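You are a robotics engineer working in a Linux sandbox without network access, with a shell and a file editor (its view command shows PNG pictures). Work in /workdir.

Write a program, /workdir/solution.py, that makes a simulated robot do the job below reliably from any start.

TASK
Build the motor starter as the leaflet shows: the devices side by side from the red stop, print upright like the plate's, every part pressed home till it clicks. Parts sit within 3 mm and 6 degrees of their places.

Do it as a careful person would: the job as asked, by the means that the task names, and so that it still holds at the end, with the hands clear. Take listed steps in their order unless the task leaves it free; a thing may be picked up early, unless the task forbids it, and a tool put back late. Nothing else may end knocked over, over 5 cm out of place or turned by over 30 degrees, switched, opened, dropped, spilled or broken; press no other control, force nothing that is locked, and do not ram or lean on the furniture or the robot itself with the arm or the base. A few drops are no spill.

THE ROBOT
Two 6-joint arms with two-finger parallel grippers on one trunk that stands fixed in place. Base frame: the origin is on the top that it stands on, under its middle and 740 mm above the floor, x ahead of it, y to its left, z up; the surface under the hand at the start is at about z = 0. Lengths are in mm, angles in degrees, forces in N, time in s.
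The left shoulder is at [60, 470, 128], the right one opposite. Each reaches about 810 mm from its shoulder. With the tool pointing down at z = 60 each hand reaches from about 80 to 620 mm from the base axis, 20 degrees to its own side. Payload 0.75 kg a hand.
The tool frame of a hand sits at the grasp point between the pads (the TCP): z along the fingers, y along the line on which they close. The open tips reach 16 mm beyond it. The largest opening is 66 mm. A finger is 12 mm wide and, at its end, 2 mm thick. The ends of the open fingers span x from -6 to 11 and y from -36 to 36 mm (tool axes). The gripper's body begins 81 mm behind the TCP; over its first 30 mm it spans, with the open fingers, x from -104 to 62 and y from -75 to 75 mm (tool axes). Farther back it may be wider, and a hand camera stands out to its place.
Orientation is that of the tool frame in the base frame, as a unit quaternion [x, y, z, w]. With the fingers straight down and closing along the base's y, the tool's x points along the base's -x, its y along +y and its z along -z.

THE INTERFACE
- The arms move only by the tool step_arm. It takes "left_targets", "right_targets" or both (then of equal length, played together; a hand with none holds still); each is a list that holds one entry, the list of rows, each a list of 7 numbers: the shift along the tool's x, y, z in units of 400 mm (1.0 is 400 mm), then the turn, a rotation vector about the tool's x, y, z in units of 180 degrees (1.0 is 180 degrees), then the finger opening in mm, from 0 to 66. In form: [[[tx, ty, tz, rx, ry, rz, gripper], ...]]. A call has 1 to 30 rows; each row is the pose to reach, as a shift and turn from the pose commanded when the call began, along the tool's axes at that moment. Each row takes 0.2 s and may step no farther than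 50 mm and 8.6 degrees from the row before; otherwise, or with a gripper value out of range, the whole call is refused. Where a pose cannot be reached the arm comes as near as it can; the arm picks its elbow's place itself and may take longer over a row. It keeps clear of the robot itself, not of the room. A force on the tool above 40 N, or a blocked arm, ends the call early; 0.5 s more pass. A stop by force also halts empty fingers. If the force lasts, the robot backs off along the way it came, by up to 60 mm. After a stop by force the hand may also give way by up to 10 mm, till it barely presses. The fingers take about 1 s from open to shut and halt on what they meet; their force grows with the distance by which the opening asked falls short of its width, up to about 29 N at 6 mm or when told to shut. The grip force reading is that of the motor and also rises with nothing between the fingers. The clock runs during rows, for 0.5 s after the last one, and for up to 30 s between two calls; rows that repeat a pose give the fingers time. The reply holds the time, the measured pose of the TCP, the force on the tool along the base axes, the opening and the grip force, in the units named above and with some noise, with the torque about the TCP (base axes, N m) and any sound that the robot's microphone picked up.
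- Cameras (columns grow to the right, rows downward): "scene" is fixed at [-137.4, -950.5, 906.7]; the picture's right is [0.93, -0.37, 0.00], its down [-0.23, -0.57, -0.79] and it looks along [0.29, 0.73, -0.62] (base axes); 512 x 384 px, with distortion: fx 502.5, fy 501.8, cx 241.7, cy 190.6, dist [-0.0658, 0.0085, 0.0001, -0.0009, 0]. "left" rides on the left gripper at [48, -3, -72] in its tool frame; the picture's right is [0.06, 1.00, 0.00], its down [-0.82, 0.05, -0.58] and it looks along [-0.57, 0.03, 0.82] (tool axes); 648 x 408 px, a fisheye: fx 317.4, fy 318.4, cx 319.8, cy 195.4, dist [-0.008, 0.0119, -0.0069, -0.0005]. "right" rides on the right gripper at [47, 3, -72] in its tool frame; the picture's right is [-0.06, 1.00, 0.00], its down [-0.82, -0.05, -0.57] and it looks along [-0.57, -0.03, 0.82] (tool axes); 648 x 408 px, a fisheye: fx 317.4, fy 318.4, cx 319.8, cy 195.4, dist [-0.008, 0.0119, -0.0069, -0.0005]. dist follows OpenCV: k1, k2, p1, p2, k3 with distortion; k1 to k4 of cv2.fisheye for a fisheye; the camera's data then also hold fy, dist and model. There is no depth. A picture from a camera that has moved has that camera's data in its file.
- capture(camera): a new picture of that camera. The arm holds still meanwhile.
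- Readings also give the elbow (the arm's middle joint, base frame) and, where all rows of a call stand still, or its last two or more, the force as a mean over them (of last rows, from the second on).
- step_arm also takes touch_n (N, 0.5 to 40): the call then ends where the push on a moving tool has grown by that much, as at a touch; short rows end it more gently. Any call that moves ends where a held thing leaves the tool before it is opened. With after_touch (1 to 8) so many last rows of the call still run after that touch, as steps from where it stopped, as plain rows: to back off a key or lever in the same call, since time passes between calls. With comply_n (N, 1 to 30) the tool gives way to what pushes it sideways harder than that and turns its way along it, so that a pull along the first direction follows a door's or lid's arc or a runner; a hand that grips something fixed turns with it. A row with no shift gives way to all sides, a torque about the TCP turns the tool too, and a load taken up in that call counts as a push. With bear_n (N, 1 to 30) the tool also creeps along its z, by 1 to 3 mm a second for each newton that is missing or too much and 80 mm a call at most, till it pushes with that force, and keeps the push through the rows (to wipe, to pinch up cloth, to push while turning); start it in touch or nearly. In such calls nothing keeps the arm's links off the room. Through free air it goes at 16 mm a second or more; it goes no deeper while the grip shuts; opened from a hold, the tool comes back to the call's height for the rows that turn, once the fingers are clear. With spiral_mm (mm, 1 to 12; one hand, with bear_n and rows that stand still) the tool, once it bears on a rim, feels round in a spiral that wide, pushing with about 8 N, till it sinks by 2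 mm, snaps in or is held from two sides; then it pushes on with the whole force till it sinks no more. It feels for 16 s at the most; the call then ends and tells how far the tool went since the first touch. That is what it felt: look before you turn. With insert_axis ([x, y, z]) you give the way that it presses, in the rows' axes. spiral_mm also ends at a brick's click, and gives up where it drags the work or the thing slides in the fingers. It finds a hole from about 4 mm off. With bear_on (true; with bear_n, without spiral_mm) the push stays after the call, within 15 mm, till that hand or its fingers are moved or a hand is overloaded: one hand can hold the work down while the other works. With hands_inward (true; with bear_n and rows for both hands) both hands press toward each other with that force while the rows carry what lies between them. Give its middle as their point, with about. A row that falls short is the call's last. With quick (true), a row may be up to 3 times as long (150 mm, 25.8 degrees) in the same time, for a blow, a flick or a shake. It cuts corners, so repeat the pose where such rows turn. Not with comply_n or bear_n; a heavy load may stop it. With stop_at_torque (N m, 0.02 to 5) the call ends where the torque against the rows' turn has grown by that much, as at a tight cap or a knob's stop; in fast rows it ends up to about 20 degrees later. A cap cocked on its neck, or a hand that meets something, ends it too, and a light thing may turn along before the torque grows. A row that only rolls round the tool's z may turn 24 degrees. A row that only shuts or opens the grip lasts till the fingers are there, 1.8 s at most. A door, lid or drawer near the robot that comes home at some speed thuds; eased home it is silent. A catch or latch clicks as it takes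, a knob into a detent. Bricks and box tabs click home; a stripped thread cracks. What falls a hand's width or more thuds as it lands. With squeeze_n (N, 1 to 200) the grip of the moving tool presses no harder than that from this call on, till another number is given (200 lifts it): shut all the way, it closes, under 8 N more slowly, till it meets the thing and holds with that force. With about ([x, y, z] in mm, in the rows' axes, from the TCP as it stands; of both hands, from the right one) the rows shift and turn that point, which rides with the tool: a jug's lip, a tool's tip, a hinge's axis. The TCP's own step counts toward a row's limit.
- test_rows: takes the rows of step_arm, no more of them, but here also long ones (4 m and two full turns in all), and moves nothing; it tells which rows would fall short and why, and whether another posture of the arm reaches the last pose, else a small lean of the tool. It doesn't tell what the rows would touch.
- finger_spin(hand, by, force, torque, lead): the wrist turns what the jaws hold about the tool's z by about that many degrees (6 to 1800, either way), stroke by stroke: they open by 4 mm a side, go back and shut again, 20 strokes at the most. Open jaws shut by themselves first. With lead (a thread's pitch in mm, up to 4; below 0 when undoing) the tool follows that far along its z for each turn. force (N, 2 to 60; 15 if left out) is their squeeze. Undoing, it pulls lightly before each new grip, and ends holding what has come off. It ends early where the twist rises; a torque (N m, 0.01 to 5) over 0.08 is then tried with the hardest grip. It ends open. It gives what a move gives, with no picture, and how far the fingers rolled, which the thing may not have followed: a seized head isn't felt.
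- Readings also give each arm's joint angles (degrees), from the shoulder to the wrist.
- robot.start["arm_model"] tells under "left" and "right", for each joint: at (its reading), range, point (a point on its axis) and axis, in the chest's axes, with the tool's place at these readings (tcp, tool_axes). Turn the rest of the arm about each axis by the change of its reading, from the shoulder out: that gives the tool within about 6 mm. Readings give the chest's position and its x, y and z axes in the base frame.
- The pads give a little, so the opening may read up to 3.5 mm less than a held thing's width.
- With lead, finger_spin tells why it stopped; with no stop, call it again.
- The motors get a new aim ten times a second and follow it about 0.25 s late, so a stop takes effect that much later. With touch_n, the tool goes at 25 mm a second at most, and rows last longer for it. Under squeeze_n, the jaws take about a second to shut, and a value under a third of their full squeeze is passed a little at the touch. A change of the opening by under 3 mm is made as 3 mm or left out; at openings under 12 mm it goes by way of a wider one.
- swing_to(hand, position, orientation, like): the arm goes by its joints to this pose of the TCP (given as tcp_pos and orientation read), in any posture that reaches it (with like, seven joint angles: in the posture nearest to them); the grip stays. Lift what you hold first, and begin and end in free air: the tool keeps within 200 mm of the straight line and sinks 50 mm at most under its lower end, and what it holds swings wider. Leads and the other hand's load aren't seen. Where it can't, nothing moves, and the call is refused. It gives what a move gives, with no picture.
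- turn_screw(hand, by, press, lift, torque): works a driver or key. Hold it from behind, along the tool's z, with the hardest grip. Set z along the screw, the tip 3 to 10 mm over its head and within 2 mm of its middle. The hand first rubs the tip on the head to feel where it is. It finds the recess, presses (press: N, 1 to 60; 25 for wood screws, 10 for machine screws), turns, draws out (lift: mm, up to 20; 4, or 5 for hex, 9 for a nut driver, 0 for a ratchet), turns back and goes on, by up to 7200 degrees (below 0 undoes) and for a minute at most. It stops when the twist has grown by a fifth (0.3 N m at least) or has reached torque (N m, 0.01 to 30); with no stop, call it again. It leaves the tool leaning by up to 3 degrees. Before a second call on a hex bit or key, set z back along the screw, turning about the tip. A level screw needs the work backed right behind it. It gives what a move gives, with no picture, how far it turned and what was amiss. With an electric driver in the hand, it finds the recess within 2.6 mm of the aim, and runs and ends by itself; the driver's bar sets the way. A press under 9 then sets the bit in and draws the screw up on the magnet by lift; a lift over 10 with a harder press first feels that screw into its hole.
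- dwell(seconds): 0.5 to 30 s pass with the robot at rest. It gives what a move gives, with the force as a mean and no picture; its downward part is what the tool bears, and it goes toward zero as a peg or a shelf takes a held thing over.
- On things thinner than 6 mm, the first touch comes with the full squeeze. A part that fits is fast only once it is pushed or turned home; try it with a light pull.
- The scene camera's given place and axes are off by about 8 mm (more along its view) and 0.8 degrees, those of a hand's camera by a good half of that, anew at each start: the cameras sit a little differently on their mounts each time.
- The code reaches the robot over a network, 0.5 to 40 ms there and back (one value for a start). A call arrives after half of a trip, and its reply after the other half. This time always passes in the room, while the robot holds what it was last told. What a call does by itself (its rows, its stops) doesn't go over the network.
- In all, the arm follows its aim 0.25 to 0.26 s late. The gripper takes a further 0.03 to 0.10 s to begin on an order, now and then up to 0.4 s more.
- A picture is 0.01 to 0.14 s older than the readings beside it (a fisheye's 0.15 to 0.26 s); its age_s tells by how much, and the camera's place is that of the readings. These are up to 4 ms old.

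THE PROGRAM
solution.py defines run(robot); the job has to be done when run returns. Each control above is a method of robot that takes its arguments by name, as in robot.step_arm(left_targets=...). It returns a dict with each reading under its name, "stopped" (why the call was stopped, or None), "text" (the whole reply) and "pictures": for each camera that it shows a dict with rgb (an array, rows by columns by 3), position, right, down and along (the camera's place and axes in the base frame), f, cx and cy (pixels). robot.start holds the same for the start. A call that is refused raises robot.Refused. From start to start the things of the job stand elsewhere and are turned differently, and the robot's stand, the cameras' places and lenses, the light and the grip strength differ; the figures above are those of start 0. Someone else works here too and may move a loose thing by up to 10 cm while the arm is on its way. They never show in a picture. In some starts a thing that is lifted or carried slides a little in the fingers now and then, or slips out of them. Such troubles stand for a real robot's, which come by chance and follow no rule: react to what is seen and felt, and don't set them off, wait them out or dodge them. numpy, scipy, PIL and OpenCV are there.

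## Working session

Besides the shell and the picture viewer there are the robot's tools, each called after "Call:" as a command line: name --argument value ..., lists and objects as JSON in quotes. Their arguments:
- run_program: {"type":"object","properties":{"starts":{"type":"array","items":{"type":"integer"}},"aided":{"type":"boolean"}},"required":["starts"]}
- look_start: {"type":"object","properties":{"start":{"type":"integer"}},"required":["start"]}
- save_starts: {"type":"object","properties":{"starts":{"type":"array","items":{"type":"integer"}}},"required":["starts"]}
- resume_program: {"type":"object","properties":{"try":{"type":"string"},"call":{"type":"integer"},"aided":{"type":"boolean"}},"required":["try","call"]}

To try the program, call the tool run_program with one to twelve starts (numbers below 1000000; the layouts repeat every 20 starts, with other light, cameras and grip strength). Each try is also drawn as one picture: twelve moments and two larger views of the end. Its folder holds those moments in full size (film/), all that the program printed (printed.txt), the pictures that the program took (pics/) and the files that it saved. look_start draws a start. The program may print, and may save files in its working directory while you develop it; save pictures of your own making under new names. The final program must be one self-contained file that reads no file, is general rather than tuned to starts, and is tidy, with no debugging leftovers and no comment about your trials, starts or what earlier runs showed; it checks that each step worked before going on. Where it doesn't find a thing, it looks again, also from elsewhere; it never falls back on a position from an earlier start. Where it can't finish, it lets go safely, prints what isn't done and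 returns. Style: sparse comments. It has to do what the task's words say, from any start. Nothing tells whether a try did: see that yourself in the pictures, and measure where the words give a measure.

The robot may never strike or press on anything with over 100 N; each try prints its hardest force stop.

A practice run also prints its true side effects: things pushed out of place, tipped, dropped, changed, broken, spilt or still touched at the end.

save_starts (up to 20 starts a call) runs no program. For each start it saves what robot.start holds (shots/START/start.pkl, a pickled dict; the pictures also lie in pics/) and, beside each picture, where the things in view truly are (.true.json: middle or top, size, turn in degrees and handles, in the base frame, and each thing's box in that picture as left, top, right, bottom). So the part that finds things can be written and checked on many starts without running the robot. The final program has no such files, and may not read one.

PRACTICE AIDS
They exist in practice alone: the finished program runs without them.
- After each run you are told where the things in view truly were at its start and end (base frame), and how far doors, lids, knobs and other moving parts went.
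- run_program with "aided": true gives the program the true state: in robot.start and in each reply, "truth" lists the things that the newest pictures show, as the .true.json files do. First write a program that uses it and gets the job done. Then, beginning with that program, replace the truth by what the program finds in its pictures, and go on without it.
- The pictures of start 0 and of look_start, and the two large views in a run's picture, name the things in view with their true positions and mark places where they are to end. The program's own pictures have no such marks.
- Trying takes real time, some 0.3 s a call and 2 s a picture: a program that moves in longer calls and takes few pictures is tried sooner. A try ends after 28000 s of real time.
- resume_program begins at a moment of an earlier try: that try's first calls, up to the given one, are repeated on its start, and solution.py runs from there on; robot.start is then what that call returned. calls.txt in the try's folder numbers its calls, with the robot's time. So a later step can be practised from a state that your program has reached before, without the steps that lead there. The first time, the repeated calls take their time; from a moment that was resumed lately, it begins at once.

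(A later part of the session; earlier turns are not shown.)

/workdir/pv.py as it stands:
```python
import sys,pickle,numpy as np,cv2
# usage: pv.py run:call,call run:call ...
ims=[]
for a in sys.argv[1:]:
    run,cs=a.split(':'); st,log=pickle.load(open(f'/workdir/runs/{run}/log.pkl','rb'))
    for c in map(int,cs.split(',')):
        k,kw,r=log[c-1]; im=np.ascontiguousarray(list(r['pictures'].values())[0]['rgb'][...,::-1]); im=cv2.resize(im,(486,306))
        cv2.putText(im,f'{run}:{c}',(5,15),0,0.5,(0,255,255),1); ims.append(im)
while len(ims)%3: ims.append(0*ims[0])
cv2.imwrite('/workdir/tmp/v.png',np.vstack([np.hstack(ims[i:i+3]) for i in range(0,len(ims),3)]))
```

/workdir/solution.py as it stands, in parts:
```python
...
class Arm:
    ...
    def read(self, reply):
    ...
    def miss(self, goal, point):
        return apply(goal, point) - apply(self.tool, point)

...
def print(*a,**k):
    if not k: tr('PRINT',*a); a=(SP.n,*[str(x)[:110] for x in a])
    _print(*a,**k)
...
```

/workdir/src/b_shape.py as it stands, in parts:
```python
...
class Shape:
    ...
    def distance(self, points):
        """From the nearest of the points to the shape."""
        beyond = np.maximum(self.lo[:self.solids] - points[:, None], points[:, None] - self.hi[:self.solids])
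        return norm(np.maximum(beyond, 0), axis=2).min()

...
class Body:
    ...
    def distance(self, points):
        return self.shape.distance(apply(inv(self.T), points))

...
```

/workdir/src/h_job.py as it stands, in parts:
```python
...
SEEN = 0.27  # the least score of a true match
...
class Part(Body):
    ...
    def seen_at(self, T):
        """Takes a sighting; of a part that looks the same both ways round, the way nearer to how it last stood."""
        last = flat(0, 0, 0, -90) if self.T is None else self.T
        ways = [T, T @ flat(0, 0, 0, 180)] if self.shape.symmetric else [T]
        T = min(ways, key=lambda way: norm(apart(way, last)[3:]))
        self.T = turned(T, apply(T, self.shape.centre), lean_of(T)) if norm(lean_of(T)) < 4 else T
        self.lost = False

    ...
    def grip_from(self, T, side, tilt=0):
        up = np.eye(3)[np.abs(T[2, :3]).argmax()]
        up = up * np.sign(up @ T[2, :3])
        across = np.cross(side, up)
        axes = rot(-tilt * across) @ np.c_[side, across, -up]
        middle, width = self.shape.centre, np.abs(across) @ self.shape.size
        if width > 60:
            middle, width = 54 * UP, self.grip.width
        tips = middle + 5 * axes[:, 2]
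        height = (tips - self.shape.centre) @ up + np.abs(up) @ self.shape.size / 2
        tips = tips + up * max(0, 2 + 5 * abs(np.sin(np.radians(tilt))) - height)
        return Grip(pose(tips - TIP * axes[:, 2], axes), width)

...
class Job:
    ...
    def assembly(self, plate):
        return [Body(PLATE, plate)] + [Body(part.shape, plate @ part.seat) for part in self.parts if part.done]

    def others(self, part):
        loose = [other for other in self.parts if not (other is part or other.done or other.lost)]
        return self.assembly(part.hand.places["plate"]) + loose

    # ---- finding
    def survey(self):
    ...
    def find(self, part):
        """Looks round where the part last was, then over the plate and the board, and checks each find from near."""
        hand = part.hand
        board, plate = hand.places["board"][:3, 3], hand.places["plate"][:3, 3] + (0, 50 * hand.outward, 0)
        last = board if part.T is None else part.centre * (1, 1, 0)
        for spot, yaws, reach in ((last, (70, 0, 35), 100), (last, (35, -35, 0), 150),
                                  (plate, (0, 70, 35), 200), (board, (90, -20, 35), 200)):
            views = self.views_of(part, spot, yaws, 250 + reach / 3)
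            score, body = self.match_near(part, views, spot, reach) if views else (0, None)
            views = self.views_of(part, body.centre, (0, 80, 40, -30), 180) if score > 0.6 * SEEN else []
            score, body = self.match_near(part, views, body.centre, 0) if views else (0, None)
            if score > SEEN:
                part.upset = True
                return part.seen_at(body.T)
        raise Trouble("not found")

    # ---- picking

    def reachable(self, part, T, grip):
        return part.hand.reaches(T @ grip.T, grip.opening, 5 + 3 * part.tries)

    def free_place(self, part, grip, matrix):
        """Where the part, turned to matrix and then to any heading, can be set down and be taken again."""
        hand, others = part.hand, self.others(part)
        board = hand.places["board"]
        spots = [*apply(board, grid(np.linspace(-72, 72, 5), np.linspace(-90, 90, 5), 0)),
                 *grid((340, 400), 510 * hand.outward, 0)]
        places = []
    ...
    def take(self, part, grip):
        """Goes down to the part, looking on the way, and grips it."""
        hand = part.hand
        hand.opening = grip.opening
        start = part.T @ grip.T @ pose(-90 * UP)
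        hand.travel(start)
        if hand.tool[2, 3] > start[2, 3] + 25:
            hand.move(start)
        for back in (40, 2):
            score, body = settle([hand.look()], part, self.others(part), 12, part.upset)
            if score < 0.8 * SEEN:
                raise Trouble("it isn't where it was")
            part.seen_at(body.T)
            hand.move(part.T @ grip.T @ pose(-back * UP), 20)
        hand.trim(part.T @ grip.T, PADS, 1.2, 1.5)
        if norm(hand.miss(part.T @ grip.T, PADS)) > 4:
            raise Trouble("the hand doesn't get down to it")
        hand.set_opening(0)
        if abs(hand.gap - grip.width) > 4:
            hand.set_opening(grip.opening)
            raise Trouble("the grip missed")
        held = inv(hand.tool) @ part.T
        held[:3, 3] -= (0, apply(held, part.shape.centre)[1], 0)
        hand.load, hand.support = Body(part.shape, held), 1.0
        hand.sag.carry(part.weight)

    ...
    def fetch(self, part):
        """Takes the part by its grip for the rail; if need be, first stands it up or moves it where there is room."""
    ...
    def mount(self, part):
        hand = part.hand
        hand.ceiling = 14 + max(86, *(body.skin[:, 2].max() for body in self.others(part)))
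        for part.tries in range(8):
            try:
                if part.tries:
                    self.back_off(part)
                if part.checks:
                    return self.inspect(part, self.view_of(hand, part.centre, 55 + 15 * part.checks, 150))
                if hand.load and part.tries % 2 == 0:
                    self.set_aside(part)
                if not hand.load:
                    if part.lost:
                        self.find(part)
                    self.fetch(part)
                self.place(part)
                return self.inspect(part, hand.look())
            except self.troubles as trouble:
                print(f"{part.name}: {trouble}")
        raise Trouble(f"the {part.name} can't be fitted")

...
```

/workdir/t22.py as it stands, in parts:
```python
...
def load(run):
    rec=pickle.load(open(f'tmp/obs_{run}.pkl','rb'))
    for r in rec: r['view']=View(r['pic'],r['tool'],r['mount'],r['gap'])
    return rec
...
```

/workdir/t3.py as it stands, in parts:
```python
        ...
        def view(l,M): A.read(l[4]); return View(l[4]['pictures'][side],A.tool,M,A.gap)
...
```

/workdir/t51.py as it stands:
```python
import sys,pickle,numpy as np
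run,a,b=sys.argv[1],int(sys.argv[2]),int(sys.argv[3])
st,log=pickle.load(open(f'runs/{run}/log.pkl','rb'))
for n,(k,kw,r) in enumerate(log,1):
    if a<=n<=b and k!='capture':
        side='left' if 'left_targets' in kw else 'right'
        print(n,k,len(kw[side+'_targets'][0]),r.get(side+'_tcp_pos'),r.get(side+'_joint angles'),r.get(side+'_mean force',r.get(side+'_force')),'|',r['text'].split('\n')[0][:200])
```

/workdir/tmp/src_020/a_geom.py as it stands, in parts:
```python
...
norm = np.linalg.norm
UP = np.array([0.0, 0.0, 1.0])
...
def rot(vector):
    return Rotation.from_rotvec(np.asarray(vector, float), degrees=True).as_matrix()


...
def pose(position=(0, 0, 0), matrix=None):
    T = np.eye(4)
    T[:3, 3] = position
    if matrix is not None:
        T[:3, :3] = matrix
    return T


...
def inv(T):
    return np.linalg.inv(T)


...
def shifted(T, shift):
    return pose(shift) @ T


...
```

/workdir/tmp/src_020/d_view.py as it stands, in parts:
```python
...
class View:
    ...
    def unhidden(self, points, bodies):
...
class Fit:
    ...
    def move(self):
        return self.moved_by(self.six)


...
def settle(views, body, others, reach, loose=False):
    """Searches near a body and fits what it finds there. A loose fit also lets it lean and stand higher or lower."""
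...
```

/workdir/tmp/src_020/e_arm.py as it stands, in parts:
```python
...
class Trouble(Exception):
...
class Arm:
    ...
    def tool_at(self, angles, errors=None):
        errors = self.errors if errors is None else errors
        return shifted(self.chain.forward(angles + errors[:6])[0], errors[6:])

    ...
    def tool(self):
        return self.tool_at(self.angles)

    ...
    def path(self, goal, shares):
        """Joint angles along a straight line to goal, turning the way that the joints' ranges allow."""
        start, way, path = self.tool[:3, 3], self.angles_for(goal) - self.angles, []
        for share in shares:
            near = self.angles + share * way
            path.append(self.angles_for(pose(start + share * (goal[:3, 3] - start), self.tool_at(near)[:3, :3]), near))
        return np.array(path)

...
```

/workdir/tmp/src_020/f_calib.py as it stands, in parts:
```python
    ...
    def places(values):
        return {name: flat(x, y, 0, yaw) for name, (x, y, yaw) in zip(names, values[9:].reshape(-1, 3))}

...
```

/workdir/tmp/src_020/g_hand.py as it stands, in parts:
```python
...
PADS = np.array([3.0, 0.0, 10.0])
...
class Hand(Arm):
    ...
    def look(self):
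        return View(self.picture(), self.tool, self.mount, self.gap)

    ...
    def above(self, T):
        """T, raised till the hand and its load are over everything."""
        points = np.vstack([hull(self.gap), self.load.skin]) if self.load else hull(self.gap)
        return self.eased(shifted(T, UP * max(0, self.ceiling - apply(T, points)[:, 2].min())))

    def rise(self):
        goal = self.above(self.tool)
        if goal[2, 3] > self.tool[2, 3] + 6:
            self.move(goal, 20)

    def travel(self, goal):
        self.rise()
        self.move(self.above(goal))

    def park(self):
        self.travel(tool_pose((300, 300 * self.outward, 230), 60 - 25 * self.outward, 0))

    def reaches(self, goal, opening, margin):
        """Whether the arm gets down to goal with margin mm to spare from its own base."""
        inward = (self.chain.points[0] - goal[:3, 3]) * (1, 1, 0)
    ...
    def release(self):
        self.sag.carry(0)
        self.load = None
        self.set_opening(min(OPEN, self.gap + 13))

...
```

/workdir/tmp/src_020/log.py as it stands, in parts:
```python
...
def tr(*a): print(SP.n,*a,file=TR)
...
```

View /workdir/tmp/v.png

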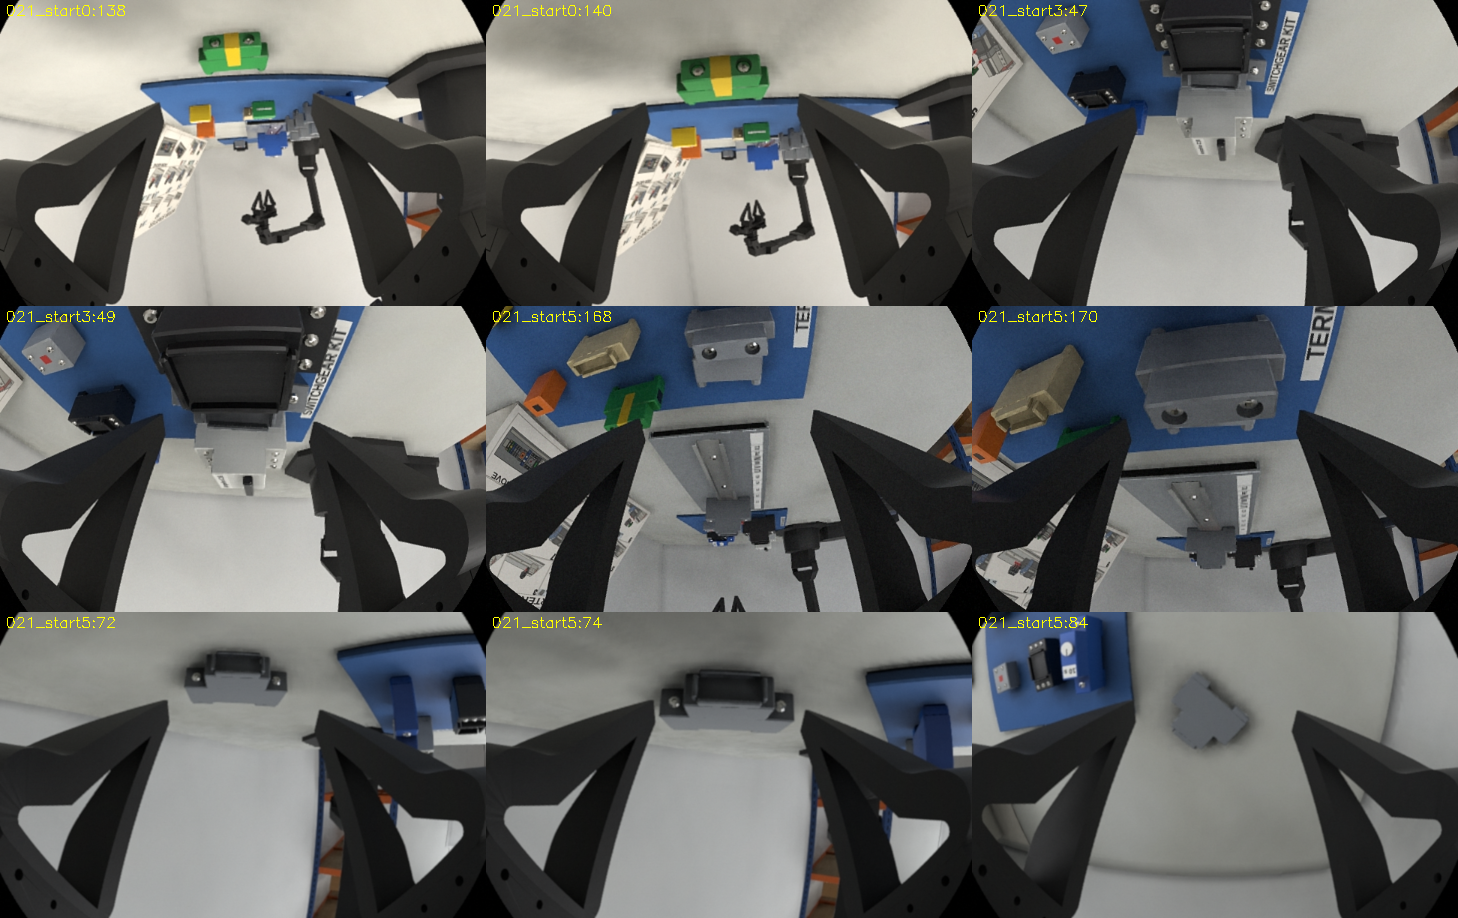

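```bash
cd /workdir && cat > tt.py <<'E'
import sys,pickle
# truth changes over a try
st,log=pickle.load(open(f'/workdir/runs/{sys.argv[1]}/log.pkl','rb')); last={}
for n,(k,kw,r) in enumerate(log,1):
    if k!='capture': continue
    for t in r.get('truth',[]):
        if len(sys.argv)>2 and not any(w in t['name'] for w in sys.argv[2:]): continue
        v=(t['centre'],t['yaw'],t['tilt'])
        if last.get(t['name'])!=v: print(n,t['name'],v)
        last[t['name']]=v
E
python3 tt.py 021_start5 timer holder socket | head -30; python3 t51.py 021_start5 30 38 | cut -c1-150
cat > t52.py <<'E'
import sys,pickle,numpy as np
np.set_printoptions(precision=1,suppress=True)
def rerun(run,hook,upto):
    st,log=pickle.load(open(f'/workdir/runs/{run}/log.pkl','rb')); it=iter(log)
    class Ref(Exception): pass
    class End(BaseException): pass
    class R:
        start=st; Refused=Ref; n=0
        def __getattr__(s,k):
            def f(**kw):
                if s.n>=upto: raise End
                kk,_,r=next(it); s.n+=1; assert kk==k,(kk,k,s.n); return r
            return f
    import os; os.chdir('/workdir/tmp')
    G={}; exec(open(f'/workdir/runs/{run}/solution.py').read(),G); r=R(); hook(G,r)
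    G['Spy'].save=lambda s:None
    try: G['run'](r)
    except End: pass
    return G
if __name__=='__main__':
    def hook(G,r):
        t=G['Arm'].ease
        def ease(h,goal,point,free=True):
            b=h.miss(goal,point); t(h,goal,point,free); print(r.n,'miss',b,'->',h.miss(goal,point),'turn',G['apart'](goal,h.tool)[3:],'tips',G['apply'](h.tool,[[8,33,16],[8,-33,16]])[:,2])
        G['Arm'].ease=ease
    rerun(sys.argv[1],hook,int(sys.argv[2]))
E
export OMP_NUM_THREADS=1 OPENBLAS_NUM_THREADS=1; (python3 t52.py 021_start1 128 | tail -7) & (python3 t52.py 021_start5 80 | tail -7); wait
```

```text
4 fuse holder ([206.0, 289.0, 43.0], -90.0, 0)
4 blue timer ([329.0, 385.0, 42.0], -88.0, 0)
4 relay socket ([334.0, 324.0, 27.0], -81.0, 0)
40 fuse holder ([204.0, 277.0, 17.0], 88.0, 90)
59 fuse holder ([400.0, 511.0, 103.0], 154.0, 91)
61 fuse holder ([403.0, 510.0, 25.0], -119.0, 90)
72 fuse holder ([405.0, 510.0, 9.0], 141.0, 90)
106 fuse holder ([279.0, 263.0, 131.0], -173.0, 1)
106 blue timer ([329.0, 357.0, 36.0], -86.0, 49)
106 relay socket ([335.0, 319.0, 27.0], -85.0, 0)
108 fuse holder ([277.0, 262.0, 61.0], -173.0, 1)
116 fuse holder ([277.0, 262.0, 43.0], -174.0, 0)
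124 fuse holder ([270.0, 27.0, 134.0], -90.0, 0)
126 fuse holder ([271.0, 27.0, 62.0], -90.0, 1)
128 fuse holder ([270.0, 32.0, 55.0], -90.0, 2)
135 fuse holder ([270.0, 32.0, 54.0], -90.0, 2)
141 fuse holder ([270.0, 32.0, 48.0], -90.0, 2)
31 step_arm 8 [203.4, 288.2, 67.7] [51.3, -14.8, 0.0, 138.3, 0.6, 56.3, 144.4] [0.2, -1.8, -1.5] | t: 107.1
32 step_arm 8 [204.8, 286.8, 67.8] [51.3, -14.8, 0.0, 138.3, 0.5, 55.7, 144.6] [1.2, -0.9, -0.8] | t: 109.2
33 step_arm 3 [205.1, 287.0, 67.8] [51.3, -14.8, 0.0, 138.3, 0.4, 55.7, 144.8] [1.85, -1.67, -0.12] | t: 110.9
34 step_arm 8 [203.9, 287.6, 74.5] [51.4, -16.1, 0.0, 138.0, 0.6, 57.0, 144.8] [-2.1, 2.4, -1.4] | t: 113.2
35 step_arm 12 [204.5, 258.1, 67.0] [63.7, 5.9, 0.0, 119.6, -10.5, 78.8, 161.4] [0.1, 1.7, -1.4] | t: 116.2
36 step_arm 3 [204.4, 258.0, 67.1] [63.7, 5.9, 0.0, 119.6, -10.5, 78.8, 161.4] [0.31, 0.15, -1.28] | t: 117.5
37 step_arm 10 [205.0, 237.6, 107.4] [65.1, 4.7, 0.0, 112.0, -9.7, 87.3, 161.1] [0.7, 0.4, -0.4] | t: 120.0
38 step_arm 8 [205.0, 237.7, 113.6] [65.1, 4.1, 0.0, 111.4, -9.7, 88.3, 160.8] [0.3, -1.2, -1.0] | t: 122.2
63 miss [ 1.4 -0.  -4.2] -> [-1.4 -0.4 -3.8] turn [-0.   0.4  0. ] tips [9.2 8.6]
76 miss [-3.6  3.4 -3.1] -> [-1.8  2.  -2.3] turn [-1.6 -0.3  0.5] tips [4.3 5.5]
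77 miss [-1.8  2.  -2.3] -> [-1.6  2.1 -2.8] turn [-2.9 -0.4  0.3] tips [4.2 6.6]
78 miss [-1.6  2.1 -2.8] -> [-1.5  2.1 -3. ] turn [-3.6 -0.7  0.2] tips [4.3 7. ]
79 miss [-1.5  2.1 -3. ] -> [-1.6  2.  -3.4] turn [-4.8 -1.1  0.3] tips [4.3 7.9]
79 fuse holder: the hand doesn't get down to it
calls 81 t 235.6 cpu 118
111 miss [ 0.4 -0.2 -4.3] -> [-0.2 -0.1 -2.1] turn [ 0.1 -0.3  0. ] tips [3.6 3.8]
124 miss [-0.7  3.5 -1.9] -> [-0.8  3.7 -2.1] turn [-1.2  0.1  0.4] tips [2.4 2.6]
125 miss [-0.8  3.7 -2.1] -> [-0.9  3.9 -2.3] turn [-3.   0.3  0.8] tips [2.4 3.1]
126 miss [-0.9  3.9 -2.3] -> [-0.7  4.1 -2.8] turn [-4.9  0.9  0.9] tips [2.5 4.1]
127 miss [-0.7  4.1 -2.8] -> [-0.6  4.7 -3.5] turn [-6.8  1.8  1.1] tips [2.7 5.4]
127 earth terminal: the hand doesn't get down to it
calls 129 t 356.9 cpu 202
```

```bash
cd /workdir && python3 pv.py 021_start5:46,51,53,59,61,72,82,88,94; python3 t51.py 021_start5 49 83 | cut -c1-150; grep ">>" runs/021_start5/trace.txt | head
```

```text
49 test_rows 6 None None None | every row is in reach
50 step_arm 10 [204.7, 255.7, 115.0] [55.7, -14.5, 0.0, 127.7, 0.5, 66.6, 154.2] [2.6, -3.1, -0.2] | t: 182.7
52 step_arm 9 [205.5, 255.9, 65.8] [55.6, -9.3, 0.0, 133.3, 0.3, 55.9, 154.3] [0.9, -2.1, -2.4] | t: 185.2
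54 step_arm 8 [203.7, 255.4, 29.0] [56.0, -4.5, 0.0, 137.0, 0.4, 47.0, 154.8] [0.3, -2.9, -1.3] | t: 187.6
55 step_arm 8 [204.2, 256.5, 28.0] [56.0, -4.2, 0.0, 137.0, 0.0, 47.0, 154.9] [0.5, 0.7, 0.5] | t: 189.8
56 step_arm 3 [204.4, 256.1, 28.1] [56.0, -4.2, 0.0, 137.0, 0.0, 46.9, 154.9] [0.52, -0.91, 0.05] | t: 191.1
57 step_arm 11 [203.9, 255.1, 119.3] [56.1, -15.1, 0.0, 127.4, 0.1, 67.2, 154.7] [-2.1, 0.6, -1.3] | t: 193.8
58 step_arm 18 [416.7, 497.2, 114.7] [-4.5, 3.8, 0.0, 107.5, 0.2, 68.9, 139.1] [-1.3, -0.1, -1.4] | t: 198.0
60 step_arm 11 [419.6, 496.2, 37.3] [-4.8, 11.1, 0.0, 114.4, 1.4, 54.5, 139.5] [2.8, -0.7, -0.8] | t: 202.2
62 step_arm 8 [418.3, 496.2, 21.4] [-4.8, 12.9, 0.0, 115.4, 1.3, 51.9, 138.9] [1.8, 0.8, -0.6] | t: 204.4
63 step_arm 8 [421.0, 496.7, 21.2] [-4.8, 13.0, 0.0, 115.4, 1.2, 51.2, 139.3] [0.0, -1.4, 4.8] | t: 206.6
64 step_arm 3 [421.2, 496.7, 21.1] [-4.8, 13.0, 0.0, 115.4, 1.2, 51.1, 139.3] [-0.83, 0.04, 2.49] | t: 207.9
65 step_arm 9 [419.9, 497.3, 55.3] [-4.8, 9.1, 0.0, 113.1, 1.0, 57.5, 139.3] [-0.7, 1.0, -1.0] | t: 210.3
66 step_arm 9 [419.2, 497.1, 112.2] [-4.8, 4.1, 0.0, 107.6, 1.0, 68.2, 139.5] [0.0, -0.7, 0.0] | t: 212.6
67 test_rows 6 None None None | every row is in reach
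68 test_rows 6 None None None | every row is in reach
69 test_rows 6 None None None | every row is in reach
70 step_arm 16 [479.4, 449.9, 113.3] [11.9, 43.8, 0.0, 56.8, -23.0, 121.4, 151.5] [-4.9, 1.8, 0.3] | t: 217.2
71 step_arm 8 [478.1, 449.4, 70.8] [11.9, 47.8, 0.0, 58.6, -21.9, 118.2, 153.2] [-9.6, 2.2, -0.8] | t: 219.4
73 step_arm 9 [449.1, 474.2, 37.0] [10.1, 43.5, 0.0, 73.9, -22.3, 107.1, 155.0] [2.8, -1.3, -1.4] | t: 222.0
75 step_arm 8 [428.7, 489.2, 16.1] [8.9, 41.2, 0.0, 82.6, -22.7, 100.1, 156.3] [5.6, -2.3, 1.0] | t: 224.4
76 step_arm 8 [427.0, 490.4, 15.1] [9.2, 41.9, 0.0, 82.6, -23.6, 100.9, 157.2] [0.1, -0.5, 3.1] | t: 226.5
77 step_arm 8 [426.8, 490.2, 15.4] [9.5, 42.3, 0.0, 82.3, -24.2, 101.6, 158.2] [-0.9, -0.5, 4.6] | t: 228.6
78 step_arm 8 [426.7, 490.1, 15.5] [9.6, 42.6, 0.0, 82.0, -24.5, 102.2, 158.5] [-3.2, 0.2, 3.6] | t: 230.7
79 step_arm 8 [426.8, 490.0, 15.8] [9.9, 43.2, 0.0, 81.6, -25.2, 102.9, 159.1] [-3.4, 0.3, 6.1] | t: 232.8
80 step_arm 11 [428.2, 491.5, 107.3] [9.8, 34.8, 0.0, 77.8, -27.3, 114.1, 153.4] [0.1, -0.3, -2.5] | t: 235.6
81 step_arm 25 [389.0, 476.9, 193.5] [-6.7, -2.7, 0.0, 100.4, 9.2, 86.7, 64.2] [0.7, -0.4, -0.5] | t: 241.3
83 step_arm 19 [365.4, 515.4, 193.8] [-7.7, -2.7, 0.0, 100.3, -1.2, 92.2, -5.8] [-4.6, -0.2, -2.3] | t: 245.8
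137    >> snap None
```

View /workdir/tmp/v.png

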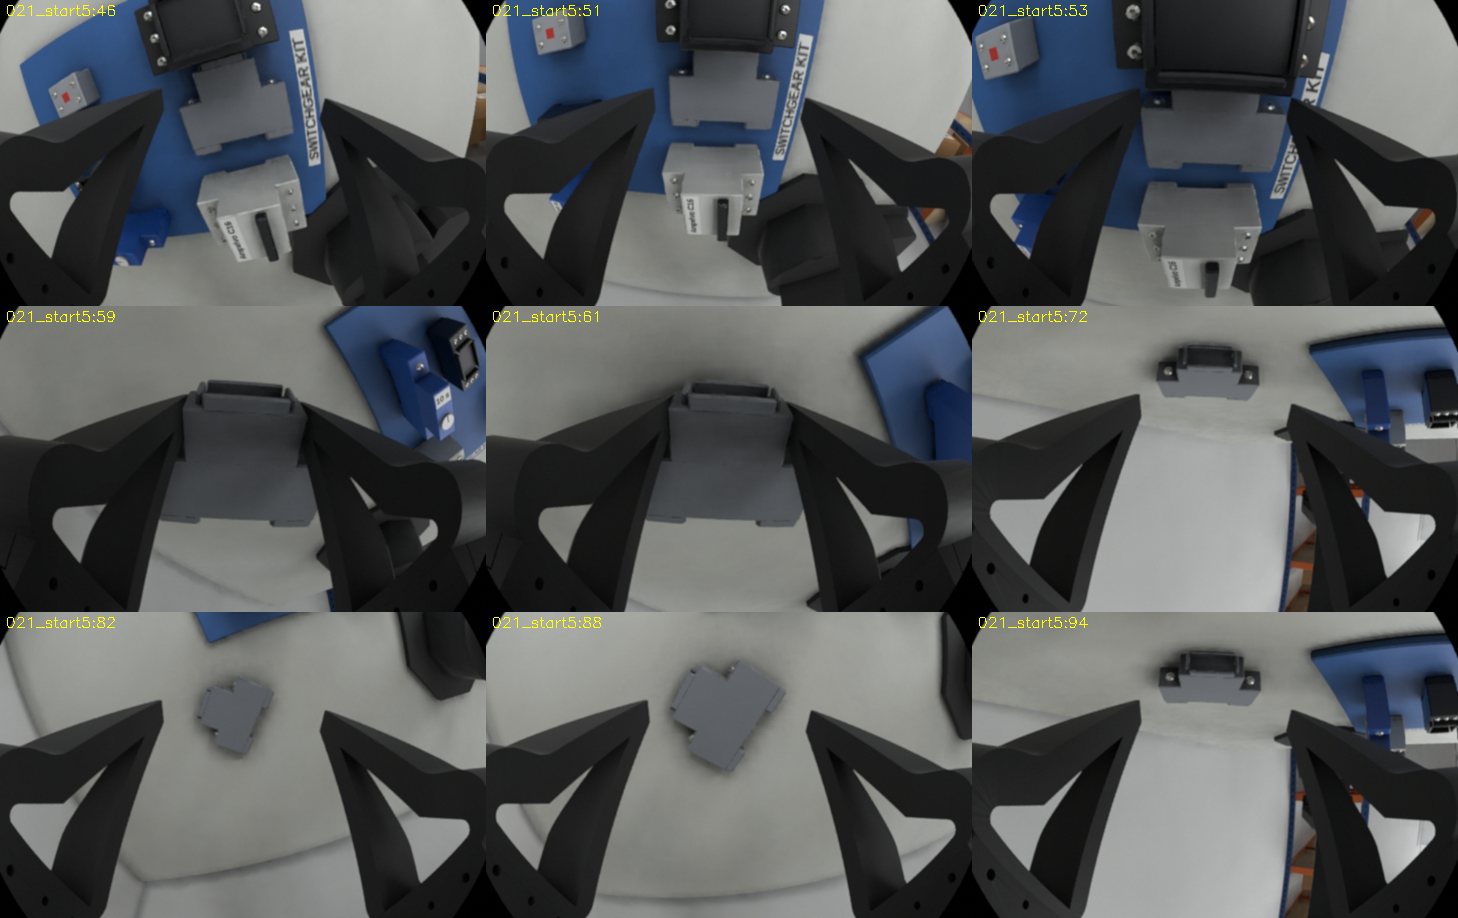

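```bash
cd /workdir && python3 - <<'E'
def sub(p,pairs):
    s=open(p).read()
    for a,b in pairs:
        assert a in s,(p,a)
        s=s.replace(a,b)
    open(p,'w').write(s)
sub('src/g_hand.py',[
('''        self.rise()
        self.move(self.above(goal))

    def park''','''        self.rise()
        goal = self.above(goal)
        middle = self.tool_at(self.path(goal, [0.5])[0])
        if self.above(middle)[2, 3] > middle[2, 3] + 10:  # the hand or its load dips while it turns
            self.move(self.above(middle))
        self.move(goal)

    def park''')])
sub('src/h_job.py',[
('''        tips = tips + up * max(0, 2 + 5 * abs(np.sin(np.radians(tilt))) - height)
''','''        tips = tips + up * max(0, 2.5 + 10 * max(0, np.sin(np.radians(tilt))) - height)
'''),
('''    def others(self, part):
        loose = [other for other in self.parts if not (other is part or other.done or other.lost)]
        return self.assembly(part.hand.places["plate"]) + loose
''','''    def loose(self, part):
        return [other for other in self.parts if not (other is part or other.done or other.lost)]

    def others(self, part):
        return self.assembly(part.hand.places["plate"]) + self.loose(part)
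'''),
('''        raise Trouble("not found")
''','''        raise Trouble("not found")

    def recover(self, part, checked=()):
        """Finds a lost part and, if it has fallen, each neighbour that it may have pushed or toppled."""
        self.find(part)
        struck = [other for other in self.loose(part) if other.hand is part.hand and other not in checked
                  and part.T[2, 2] < 0.95 and other.distance(part.skin) < 12]
        for other in struck:
            other.lost = True
        for other in struck:
            with suppress(Trouble):
                self.recover(other, (*checked, part, *struck))
'''),
('''            score, body = settle([hand.look()], part, self.others(part), 12, part.upset)
            if score < 0.8 * SEEN:
                raise Trouble("it isn't where it was")
            part.seen_at(body.T)
''','''            view, others = hand.look(), self.others(part)
            score, body = settle([view], part, others, 12, part.upset)
            if score > 0.8 * SEEN:
                part.seen_at(body.T)
            elif view.unhidden(part.skin, others).mean() > 0.5:
                raise Trouble("it isn't where it was")
'''),
('''        if norm(hand.miss(part.T @ grip.T, PADS)) > 4:
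''','''        if norm(hand.miss(part.T @ grip.T, PADS)) > (4 if grip is part.grip else 7):
'''),
('''                        self.find(part)
                    self.fetch(part)''','''                        self.recover(part)
                    self.fetch(part)'''),
])
E
cat > tmp/lean.py <<'E'

def build(self):
    self.survey(); y=self.parts[0].centre
    plan=PLANS[int(y[0]*100)%len(PLANS)]; H=None
    for i,sg,ang in plan:
        p=self.parts[i]
        if H and H is not p.hand: H.park()
        H=p.hand; H.ceiling=100
        try:
            if p.lost: self.recover(p)
            self.fetch(p); w=p.shape.size[0]*sg
            H.move(shifted(p.T,6*UP)@inv(H.load.T),10)
            H.move(p.T@pose((w/2,0,4),rot((0,ang*sg,0)))@pose((-w/2,0,0))@inv(H.load.T),10)
            H.release(); H.move(H.tool@pose(-45*UP),15); H.rise(); p.lost=True
            tr('PRINT LEANT',p.name)
            self.mount(p)
        except Trouble as t: tr('PRINT trouble',p.name,t)
Job.build=build
E
echo 'PLANS=[[(1,1,27),(5,1,27)],[(3,1,27),(9,1,27)]]' > tmp/plans.py
./mk.sh src/[a-h]_*.py src/log.py tmp/lean.py tmp/plans.py
```

```text
(no output)
```

Call:
run_program --starts '[0,1,3,5]' --aided true

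```text
start 0: the program ran to its end; ended at 536 s after 187 calls; force stops 0; side effects: none; picture: runs/022_start0/film.png
truly, at the start (base frame, mm): circuit breaker middle [240.0, 358.0, 44.0], turned -87.0 degrees; fuse holder middle [240.0, 283.0, 43.0], turned -94.0 degrees; rail contactor middle [240.0, 212.0, 42.0], turned -88.0 degrees; blue timer middle [370.0, 369.0, 42.0], turned -92.0 degrees; relay socket middle [370.0, 307.0, 27.0], turned -85.0 degrees; grey terminal middle [237.0, -243.0, 31.0], turned -93.0 degrees; grey terminal middle [232.0, -295.0, 31.0], turned -100.0 degrees; grey terminal middle [226.0, -346.0, 31.0], turned -94.0 degrees; blue terminal middle [221.0, -400.0, 31.0], turned -98.0 degrees; earth terminal middle [322.0, -252.0, 31.0], turned -91.0 degrees; end stop middle [316.0, -307.0, 27.0], turned -93.0 degrees; fuse carrier middle [310.0, -366.0, 19.0], turned -92.0 degrees; auxiliary block middle [370.0, 225.0, 20.0], turned -86.0 degrees; orange relay middle [401.0, -291.0, 25.0], turned -92.0 degrees; yellow marker middle [392.0, -375.0, 19.0], turned -92.0 degrees; mounting plate middle [270.0, -25.0, 24.0], turned -90.0 degrees
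truly, at the end (base frame, mm): circuit breaker middle [240.0, 358.0, 44.0], turned -87.0 degrees; fuse holder middle [270.0, 31.0, 48.0], turned -90.0 degrees; rail contactor middle [238.0, 211.0, 42.0], turned -87.0 degrees; blue timer middle [370.0, 369.0, 42.0], turned -92.0 degrees; relay socket middle [370.0, 307.0, 27.0], turned -85.0 degrees; grey terminal middle [237.0, -243.0, 31.0], turned -93.0 degrees; grey terminal middle [226.0, -313.0, 14.0], turned 84.0 degrees; grey terminal middle [270.0, -75.0, 36.0], turned -90.0 degrees; blue terminal middle [217.0, -430.0, 14.0], turned 80.0 degrees; earth terminal middle [322.0, -252.0, 31.0], turned -91.0 degrees; end stop middle [316.0, -307.0, 27.0], turned -93.0 degrees; fuse carrier middle [310.0, -366.0, 19.0], turned -92.0 degrees; auxiliary block middle [370.0, 225.0, 20.0], turned -86.0 degrees; orange relay middle [401.0, -291.0, 25.0], turned -92.0 degrees; yellow marker middle [392.0, -375.0, 19.0], turned -92.0 degrees; switchgear kit board middle [308.0, 287.0, 4.0], turned -90.0 degrees
187 Not done: circuit breaker, contactor, timer, relay socket, grey terminal, grey terminal, blue terminal, earth 
calls 187 t 535.5 cpu 274

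start 1: the program ran to its end; ended at 598 s after 204 calls; force stops 0; side effects: none; picture: runs/022_start1/film.png
truly, at the start (base frame, mm): circuit breaker middle [188.0, 358.0, 44.0], turned -80.0 degrees; fuse holder middle [197.0, 284.0, 43.0], turned -87.0 degrees; rail contactor middle [205.0, 213.0, 42.0], turned -81.0 degrees; blue timer middle [316.0, 385.0, 42.0], turned -85.0 degrees; relay socket middle [323.0, 324.0, 27.0], turned -78.0 degrees; grey terminal middle [240.0, -246.0, 31.0], turned -89.0 degrees; grey terminal middle [238.0, -298.0, 31.0], turned -96.0 degrees; grey terminal middle [235.0, -350.0, 31.0], turned -90.0 degrees; blue terminal middle [233.0, -404.0, 31.0], turned -94.0 degrees; earth terminal middle [325.0, -250.0, 31.0], turned -87.0 degrees; end stop middle [322.0, -305.0, 27.0], turned -89.0 degrees; fuse carrier middle [320.0, -365.0, 19.0], turned -88.0 degrees; auxiliary block middle [333.0, 242.0, 20.0], turned -79.0 degrees; orange relay middle [406.0, -283.0, 25.0], turned -88.0 degrees; yellow marker middle [403.0, -368.0, 19.0], turned -88.0 degrees; mounting plate middle [270.0, -25.0, 24.0], turned -90.0 degrees
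truly, at the end (base frame, mm): circuit breaker middle [188.0, 358.0, 44.0], turned -80.0 degrees; fuse holder middle [271.0, 31.0, 48.0], turned -90.0 degrees; rail contactor middle [204.0, 212.0, 42.0], turned -80.0 degrees; blue timer middle [316.0, 385.0, 42.0], turned -85.0 degrees; relay socket middle [323.0, 324.0, 27.0], turned -78.0 degrees; grey terminal middle [240.0, -246.0, 31.0], turned -89.0 degrees; grey terminal middle [239.0, -315.0, 14.0], turned 86.0 degrees; grey terminal middle [270.0, -75.0, 36.0], turned -90.0 degrees; blue terminal middle [231.0, -432.0, 14.0], turned 81.0 degrees; earth terminal middle [325.0, -250.0, 31.0], turned -87.0 degrees; end stop middle [322.0, -305.0, 27.0], turned -89.0 degrees; fuse carrier middle [320.0, -365.0, 19.0], turned -88.0 degrees; auxiliary block middle [333.0, 242.0, 20.0], turned -79.0 degrees; orange relay middle [406.0, -283.0, 25.0], turned -88.0 degrees; yellow marker middle [403.0, -368.0, 19.0], turned -88.0 degrees; terminal kit board middle [316.0, -330.0, 4.0], turned -92.0 degrees
145 grey terminal: stopped in row 5 (right hand): the held thing left the tool; the commanded pose is now the meas
204 Not done: circuit breaker, contactor, timer, relay socket, grey terminal, grey terminal, blue terminal, earth 
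calls 204 t 597.9 cpu 318

start 3: the program ran to its end; ended at 637 s after 251 calls; force stops 0; side effects: none; picture: runs/022_start3/film.png
truly, at the start (base frame, mm): circuit breaker middle [243.0, 337.0, 44.0], turned -83.0 degrees; fuse holder middle [248.0, 262.0, 43.0], turned -90.0 degrees; rail contactor middle [253.0, 191.0, 42.0], turned -84.0 degrees; blue timer middle [372.0, 357.0, 42.0], turned -88.0 degrees; relay socket middle [376.0, 295.0, 27.0], turned -81.0 degrees; grey terminal middle [213.0, -244.0, 31.0], turned -90.0 degrees; grey terminal middle [210.0, -296.0, 31.0], turned -97.0 degrees; grey terminal middle [208.0, -347.0, 31.0], turned -91.0 degrees; blue terminal middle [205.0, -401.0, 31.0], turned -95.0 degrees; earth terminal middle [298.0, -248.0, 31.0], turned -88.0 degrees; end stop middle [295.0, -303.0, 27.0], turned -90.0 degrees; fuse carrier middle [292.0, -363.0, 19.0], turned -89.0 degrees; auxiliary block middle [382.0, 213.0, 20.0], turned -82.0 degrees; orange relay middle [379.0, -282.0, 25.0], turned -89.0 degrees; yellow marker middle [375.0, -367.0, 19.0], turned -89.0 degrees; mounting plate middle [270.0, -25.0, 24.0], turned -90.0 degrees
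truly, at the end (base frame, mm): circuit breaker middle [243.0, 337.0, 44.0], turned -83.0 degrees; fuse holder middle [271.0, 32.0, 48.0], turned -90.0 degrees; rail contactor middle [252.0, 190.0, 42.0], turned -84.0 degrees; blue timer middle [372.0, 357.0, 42.0], turned -88.0 degrees; relay socket middle [376.0, 295.0, 27.0], turned -81.0 degrees; grey terminal middle [213.0, -244.0, 31.0], turned -90.0 degrees; grey terminal middle [270.0, -75.0, 36.0], turned -90.0 degrees; grey terminal middle [208.0, -349.0, 31.0], turned -90.0 degrees; blue terminal middle [205.0, -401.0, 31.0], turned -95.0 degrees; earth terminal middle [298.0, -248.0, 31.0], turned -88.0 degrees; end stop middle [295.0, -303.0, 27.0], turned -90.0 degrees; fuse carrier middle [292.0, -363.0, 19.0], turned -89.0 degrees; auxiliary block middle [382.0, 213.0, 20.0], turned -82.0 degrees; orange relay middle [379.0, -282.0, 25.0], turned -89.0 degrees; yellow marker middle [376.0, -376.0, 12.0], turned 100.0 degrees; terminal kit board middle [289.0, -328.0, 4.0], turned -93.0 degrees
146 grey terminal: stopped in row 10 (right hand): the held thing left the tool; the commanded pose is now the mea
172 grey terminal: it doesn't click
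187 grey terminal: it isn't where it was
251 Not done: circuit breaker, contactor, timer, relay socket, grey terminal, grey terminal, blue terminal, earth 
calls 251 t 637.4 cpu 266

start 5: the program ran to its end; ended at 578 s after 193 calls; force stops 0; side effects: none; picture: runs/022_start5/film.png
truly, at the start (base frame, mm): circuit breaker middle [200.0, 363.0, 44.0], turned -83.0 degrees; fuse holder middle [206.0, 289.0, 43.0], turned -90.0 degrees; rail contactor middle [212.0, 218.0, 42.0], turned -84.0 degrees; blue timer middle [329.0, 385.0, 42.0], turned -88.0 degrees; relay socket middle [334.0, 324.0, 27.0], turned -81.0 degrees; grey terminal middle [230.0, -255.0, 31.0], turned -87.0 degrees; grey terminal middle [230.0, -307.0, 31.0], turned -94.0 degrees; grey terminal middle [230.0, -359.0, 31.0], turned -88.0 degrees; blue terminal middle [230.0, -413.0, 31.0], turned -92.0 degrees; earth terminal middle [315.0, -255.0, 31.0], turned -85.0 degrees; end stop middle [315.0, -310.0, 27.0], turned -87.0 degrees; fuse carrier middle [315.0, -370.0, 19.0], turned -86.0 degrees; auxiliary block middle [340.0, 242.0, 20.0], turned -82.0 degrees; orange relay middle [398.0, -285.0, 25.0], turned -86.0 degrees; yellow marker middle [398.0, -370.0, 19.0], turned -86.0 degrees; mounting plate middle [270.0, -25.0, 24.0], turned -90.0 degrees
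truly, at the end (base frame, mm): circuit breaker middle [200.0, 363.0, 44.0], turned -83.0 degrees; fuse holder middle [271.0, 32.0, 48.0], turned -90.0 degrees; rail contactor middle [210.0, 217.0, 42.0], turned -82.0 degrees; blue timer middle [329.0, 385.0, 42.0], turned -88.0 degrees; relay socket middle [334.0, 324.0, 27.0], turned -81.0 degrees; grey terminal middle [235.0, -278.0, 14.0], turned 83.0 degrees; grey terminal middle [270.0, -75.0, 36.0], turned -90.0 degrees; grey terminal middle [230.0, -379.0, 14.0], turned 87.0 degrees; blue terminal middle [230.0, -443.0, 14.0], turned 93.0 degrees; earth terminal middle [315.0, -255.0, 31.0], turned -85.0 degrees; end stop middle [315.0, -310.0, 27.0], turned -87.0 degrees; fuse carrier middle [315.0, -370.0, 19.0], turned -86.0 degrees; auxiliary block middle [340.0, 242.0, 20.0], turned -82.0 degrees; orange relay middle [398.0, -285.0, 25.0], turned -86.0 degrees; yellow marker middle [398.0, -370.0, 19.0], turned -86.0 degrees; switchgear kit board middle [274.0, 299.0, 4.0], turned -86.0 degrees
193 Not done: circuit breaker, contactor, timer, relay socket, grey terminal, grey terminal, blue terminal, earth 
calls 193 t 577.9 cpu 331
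```

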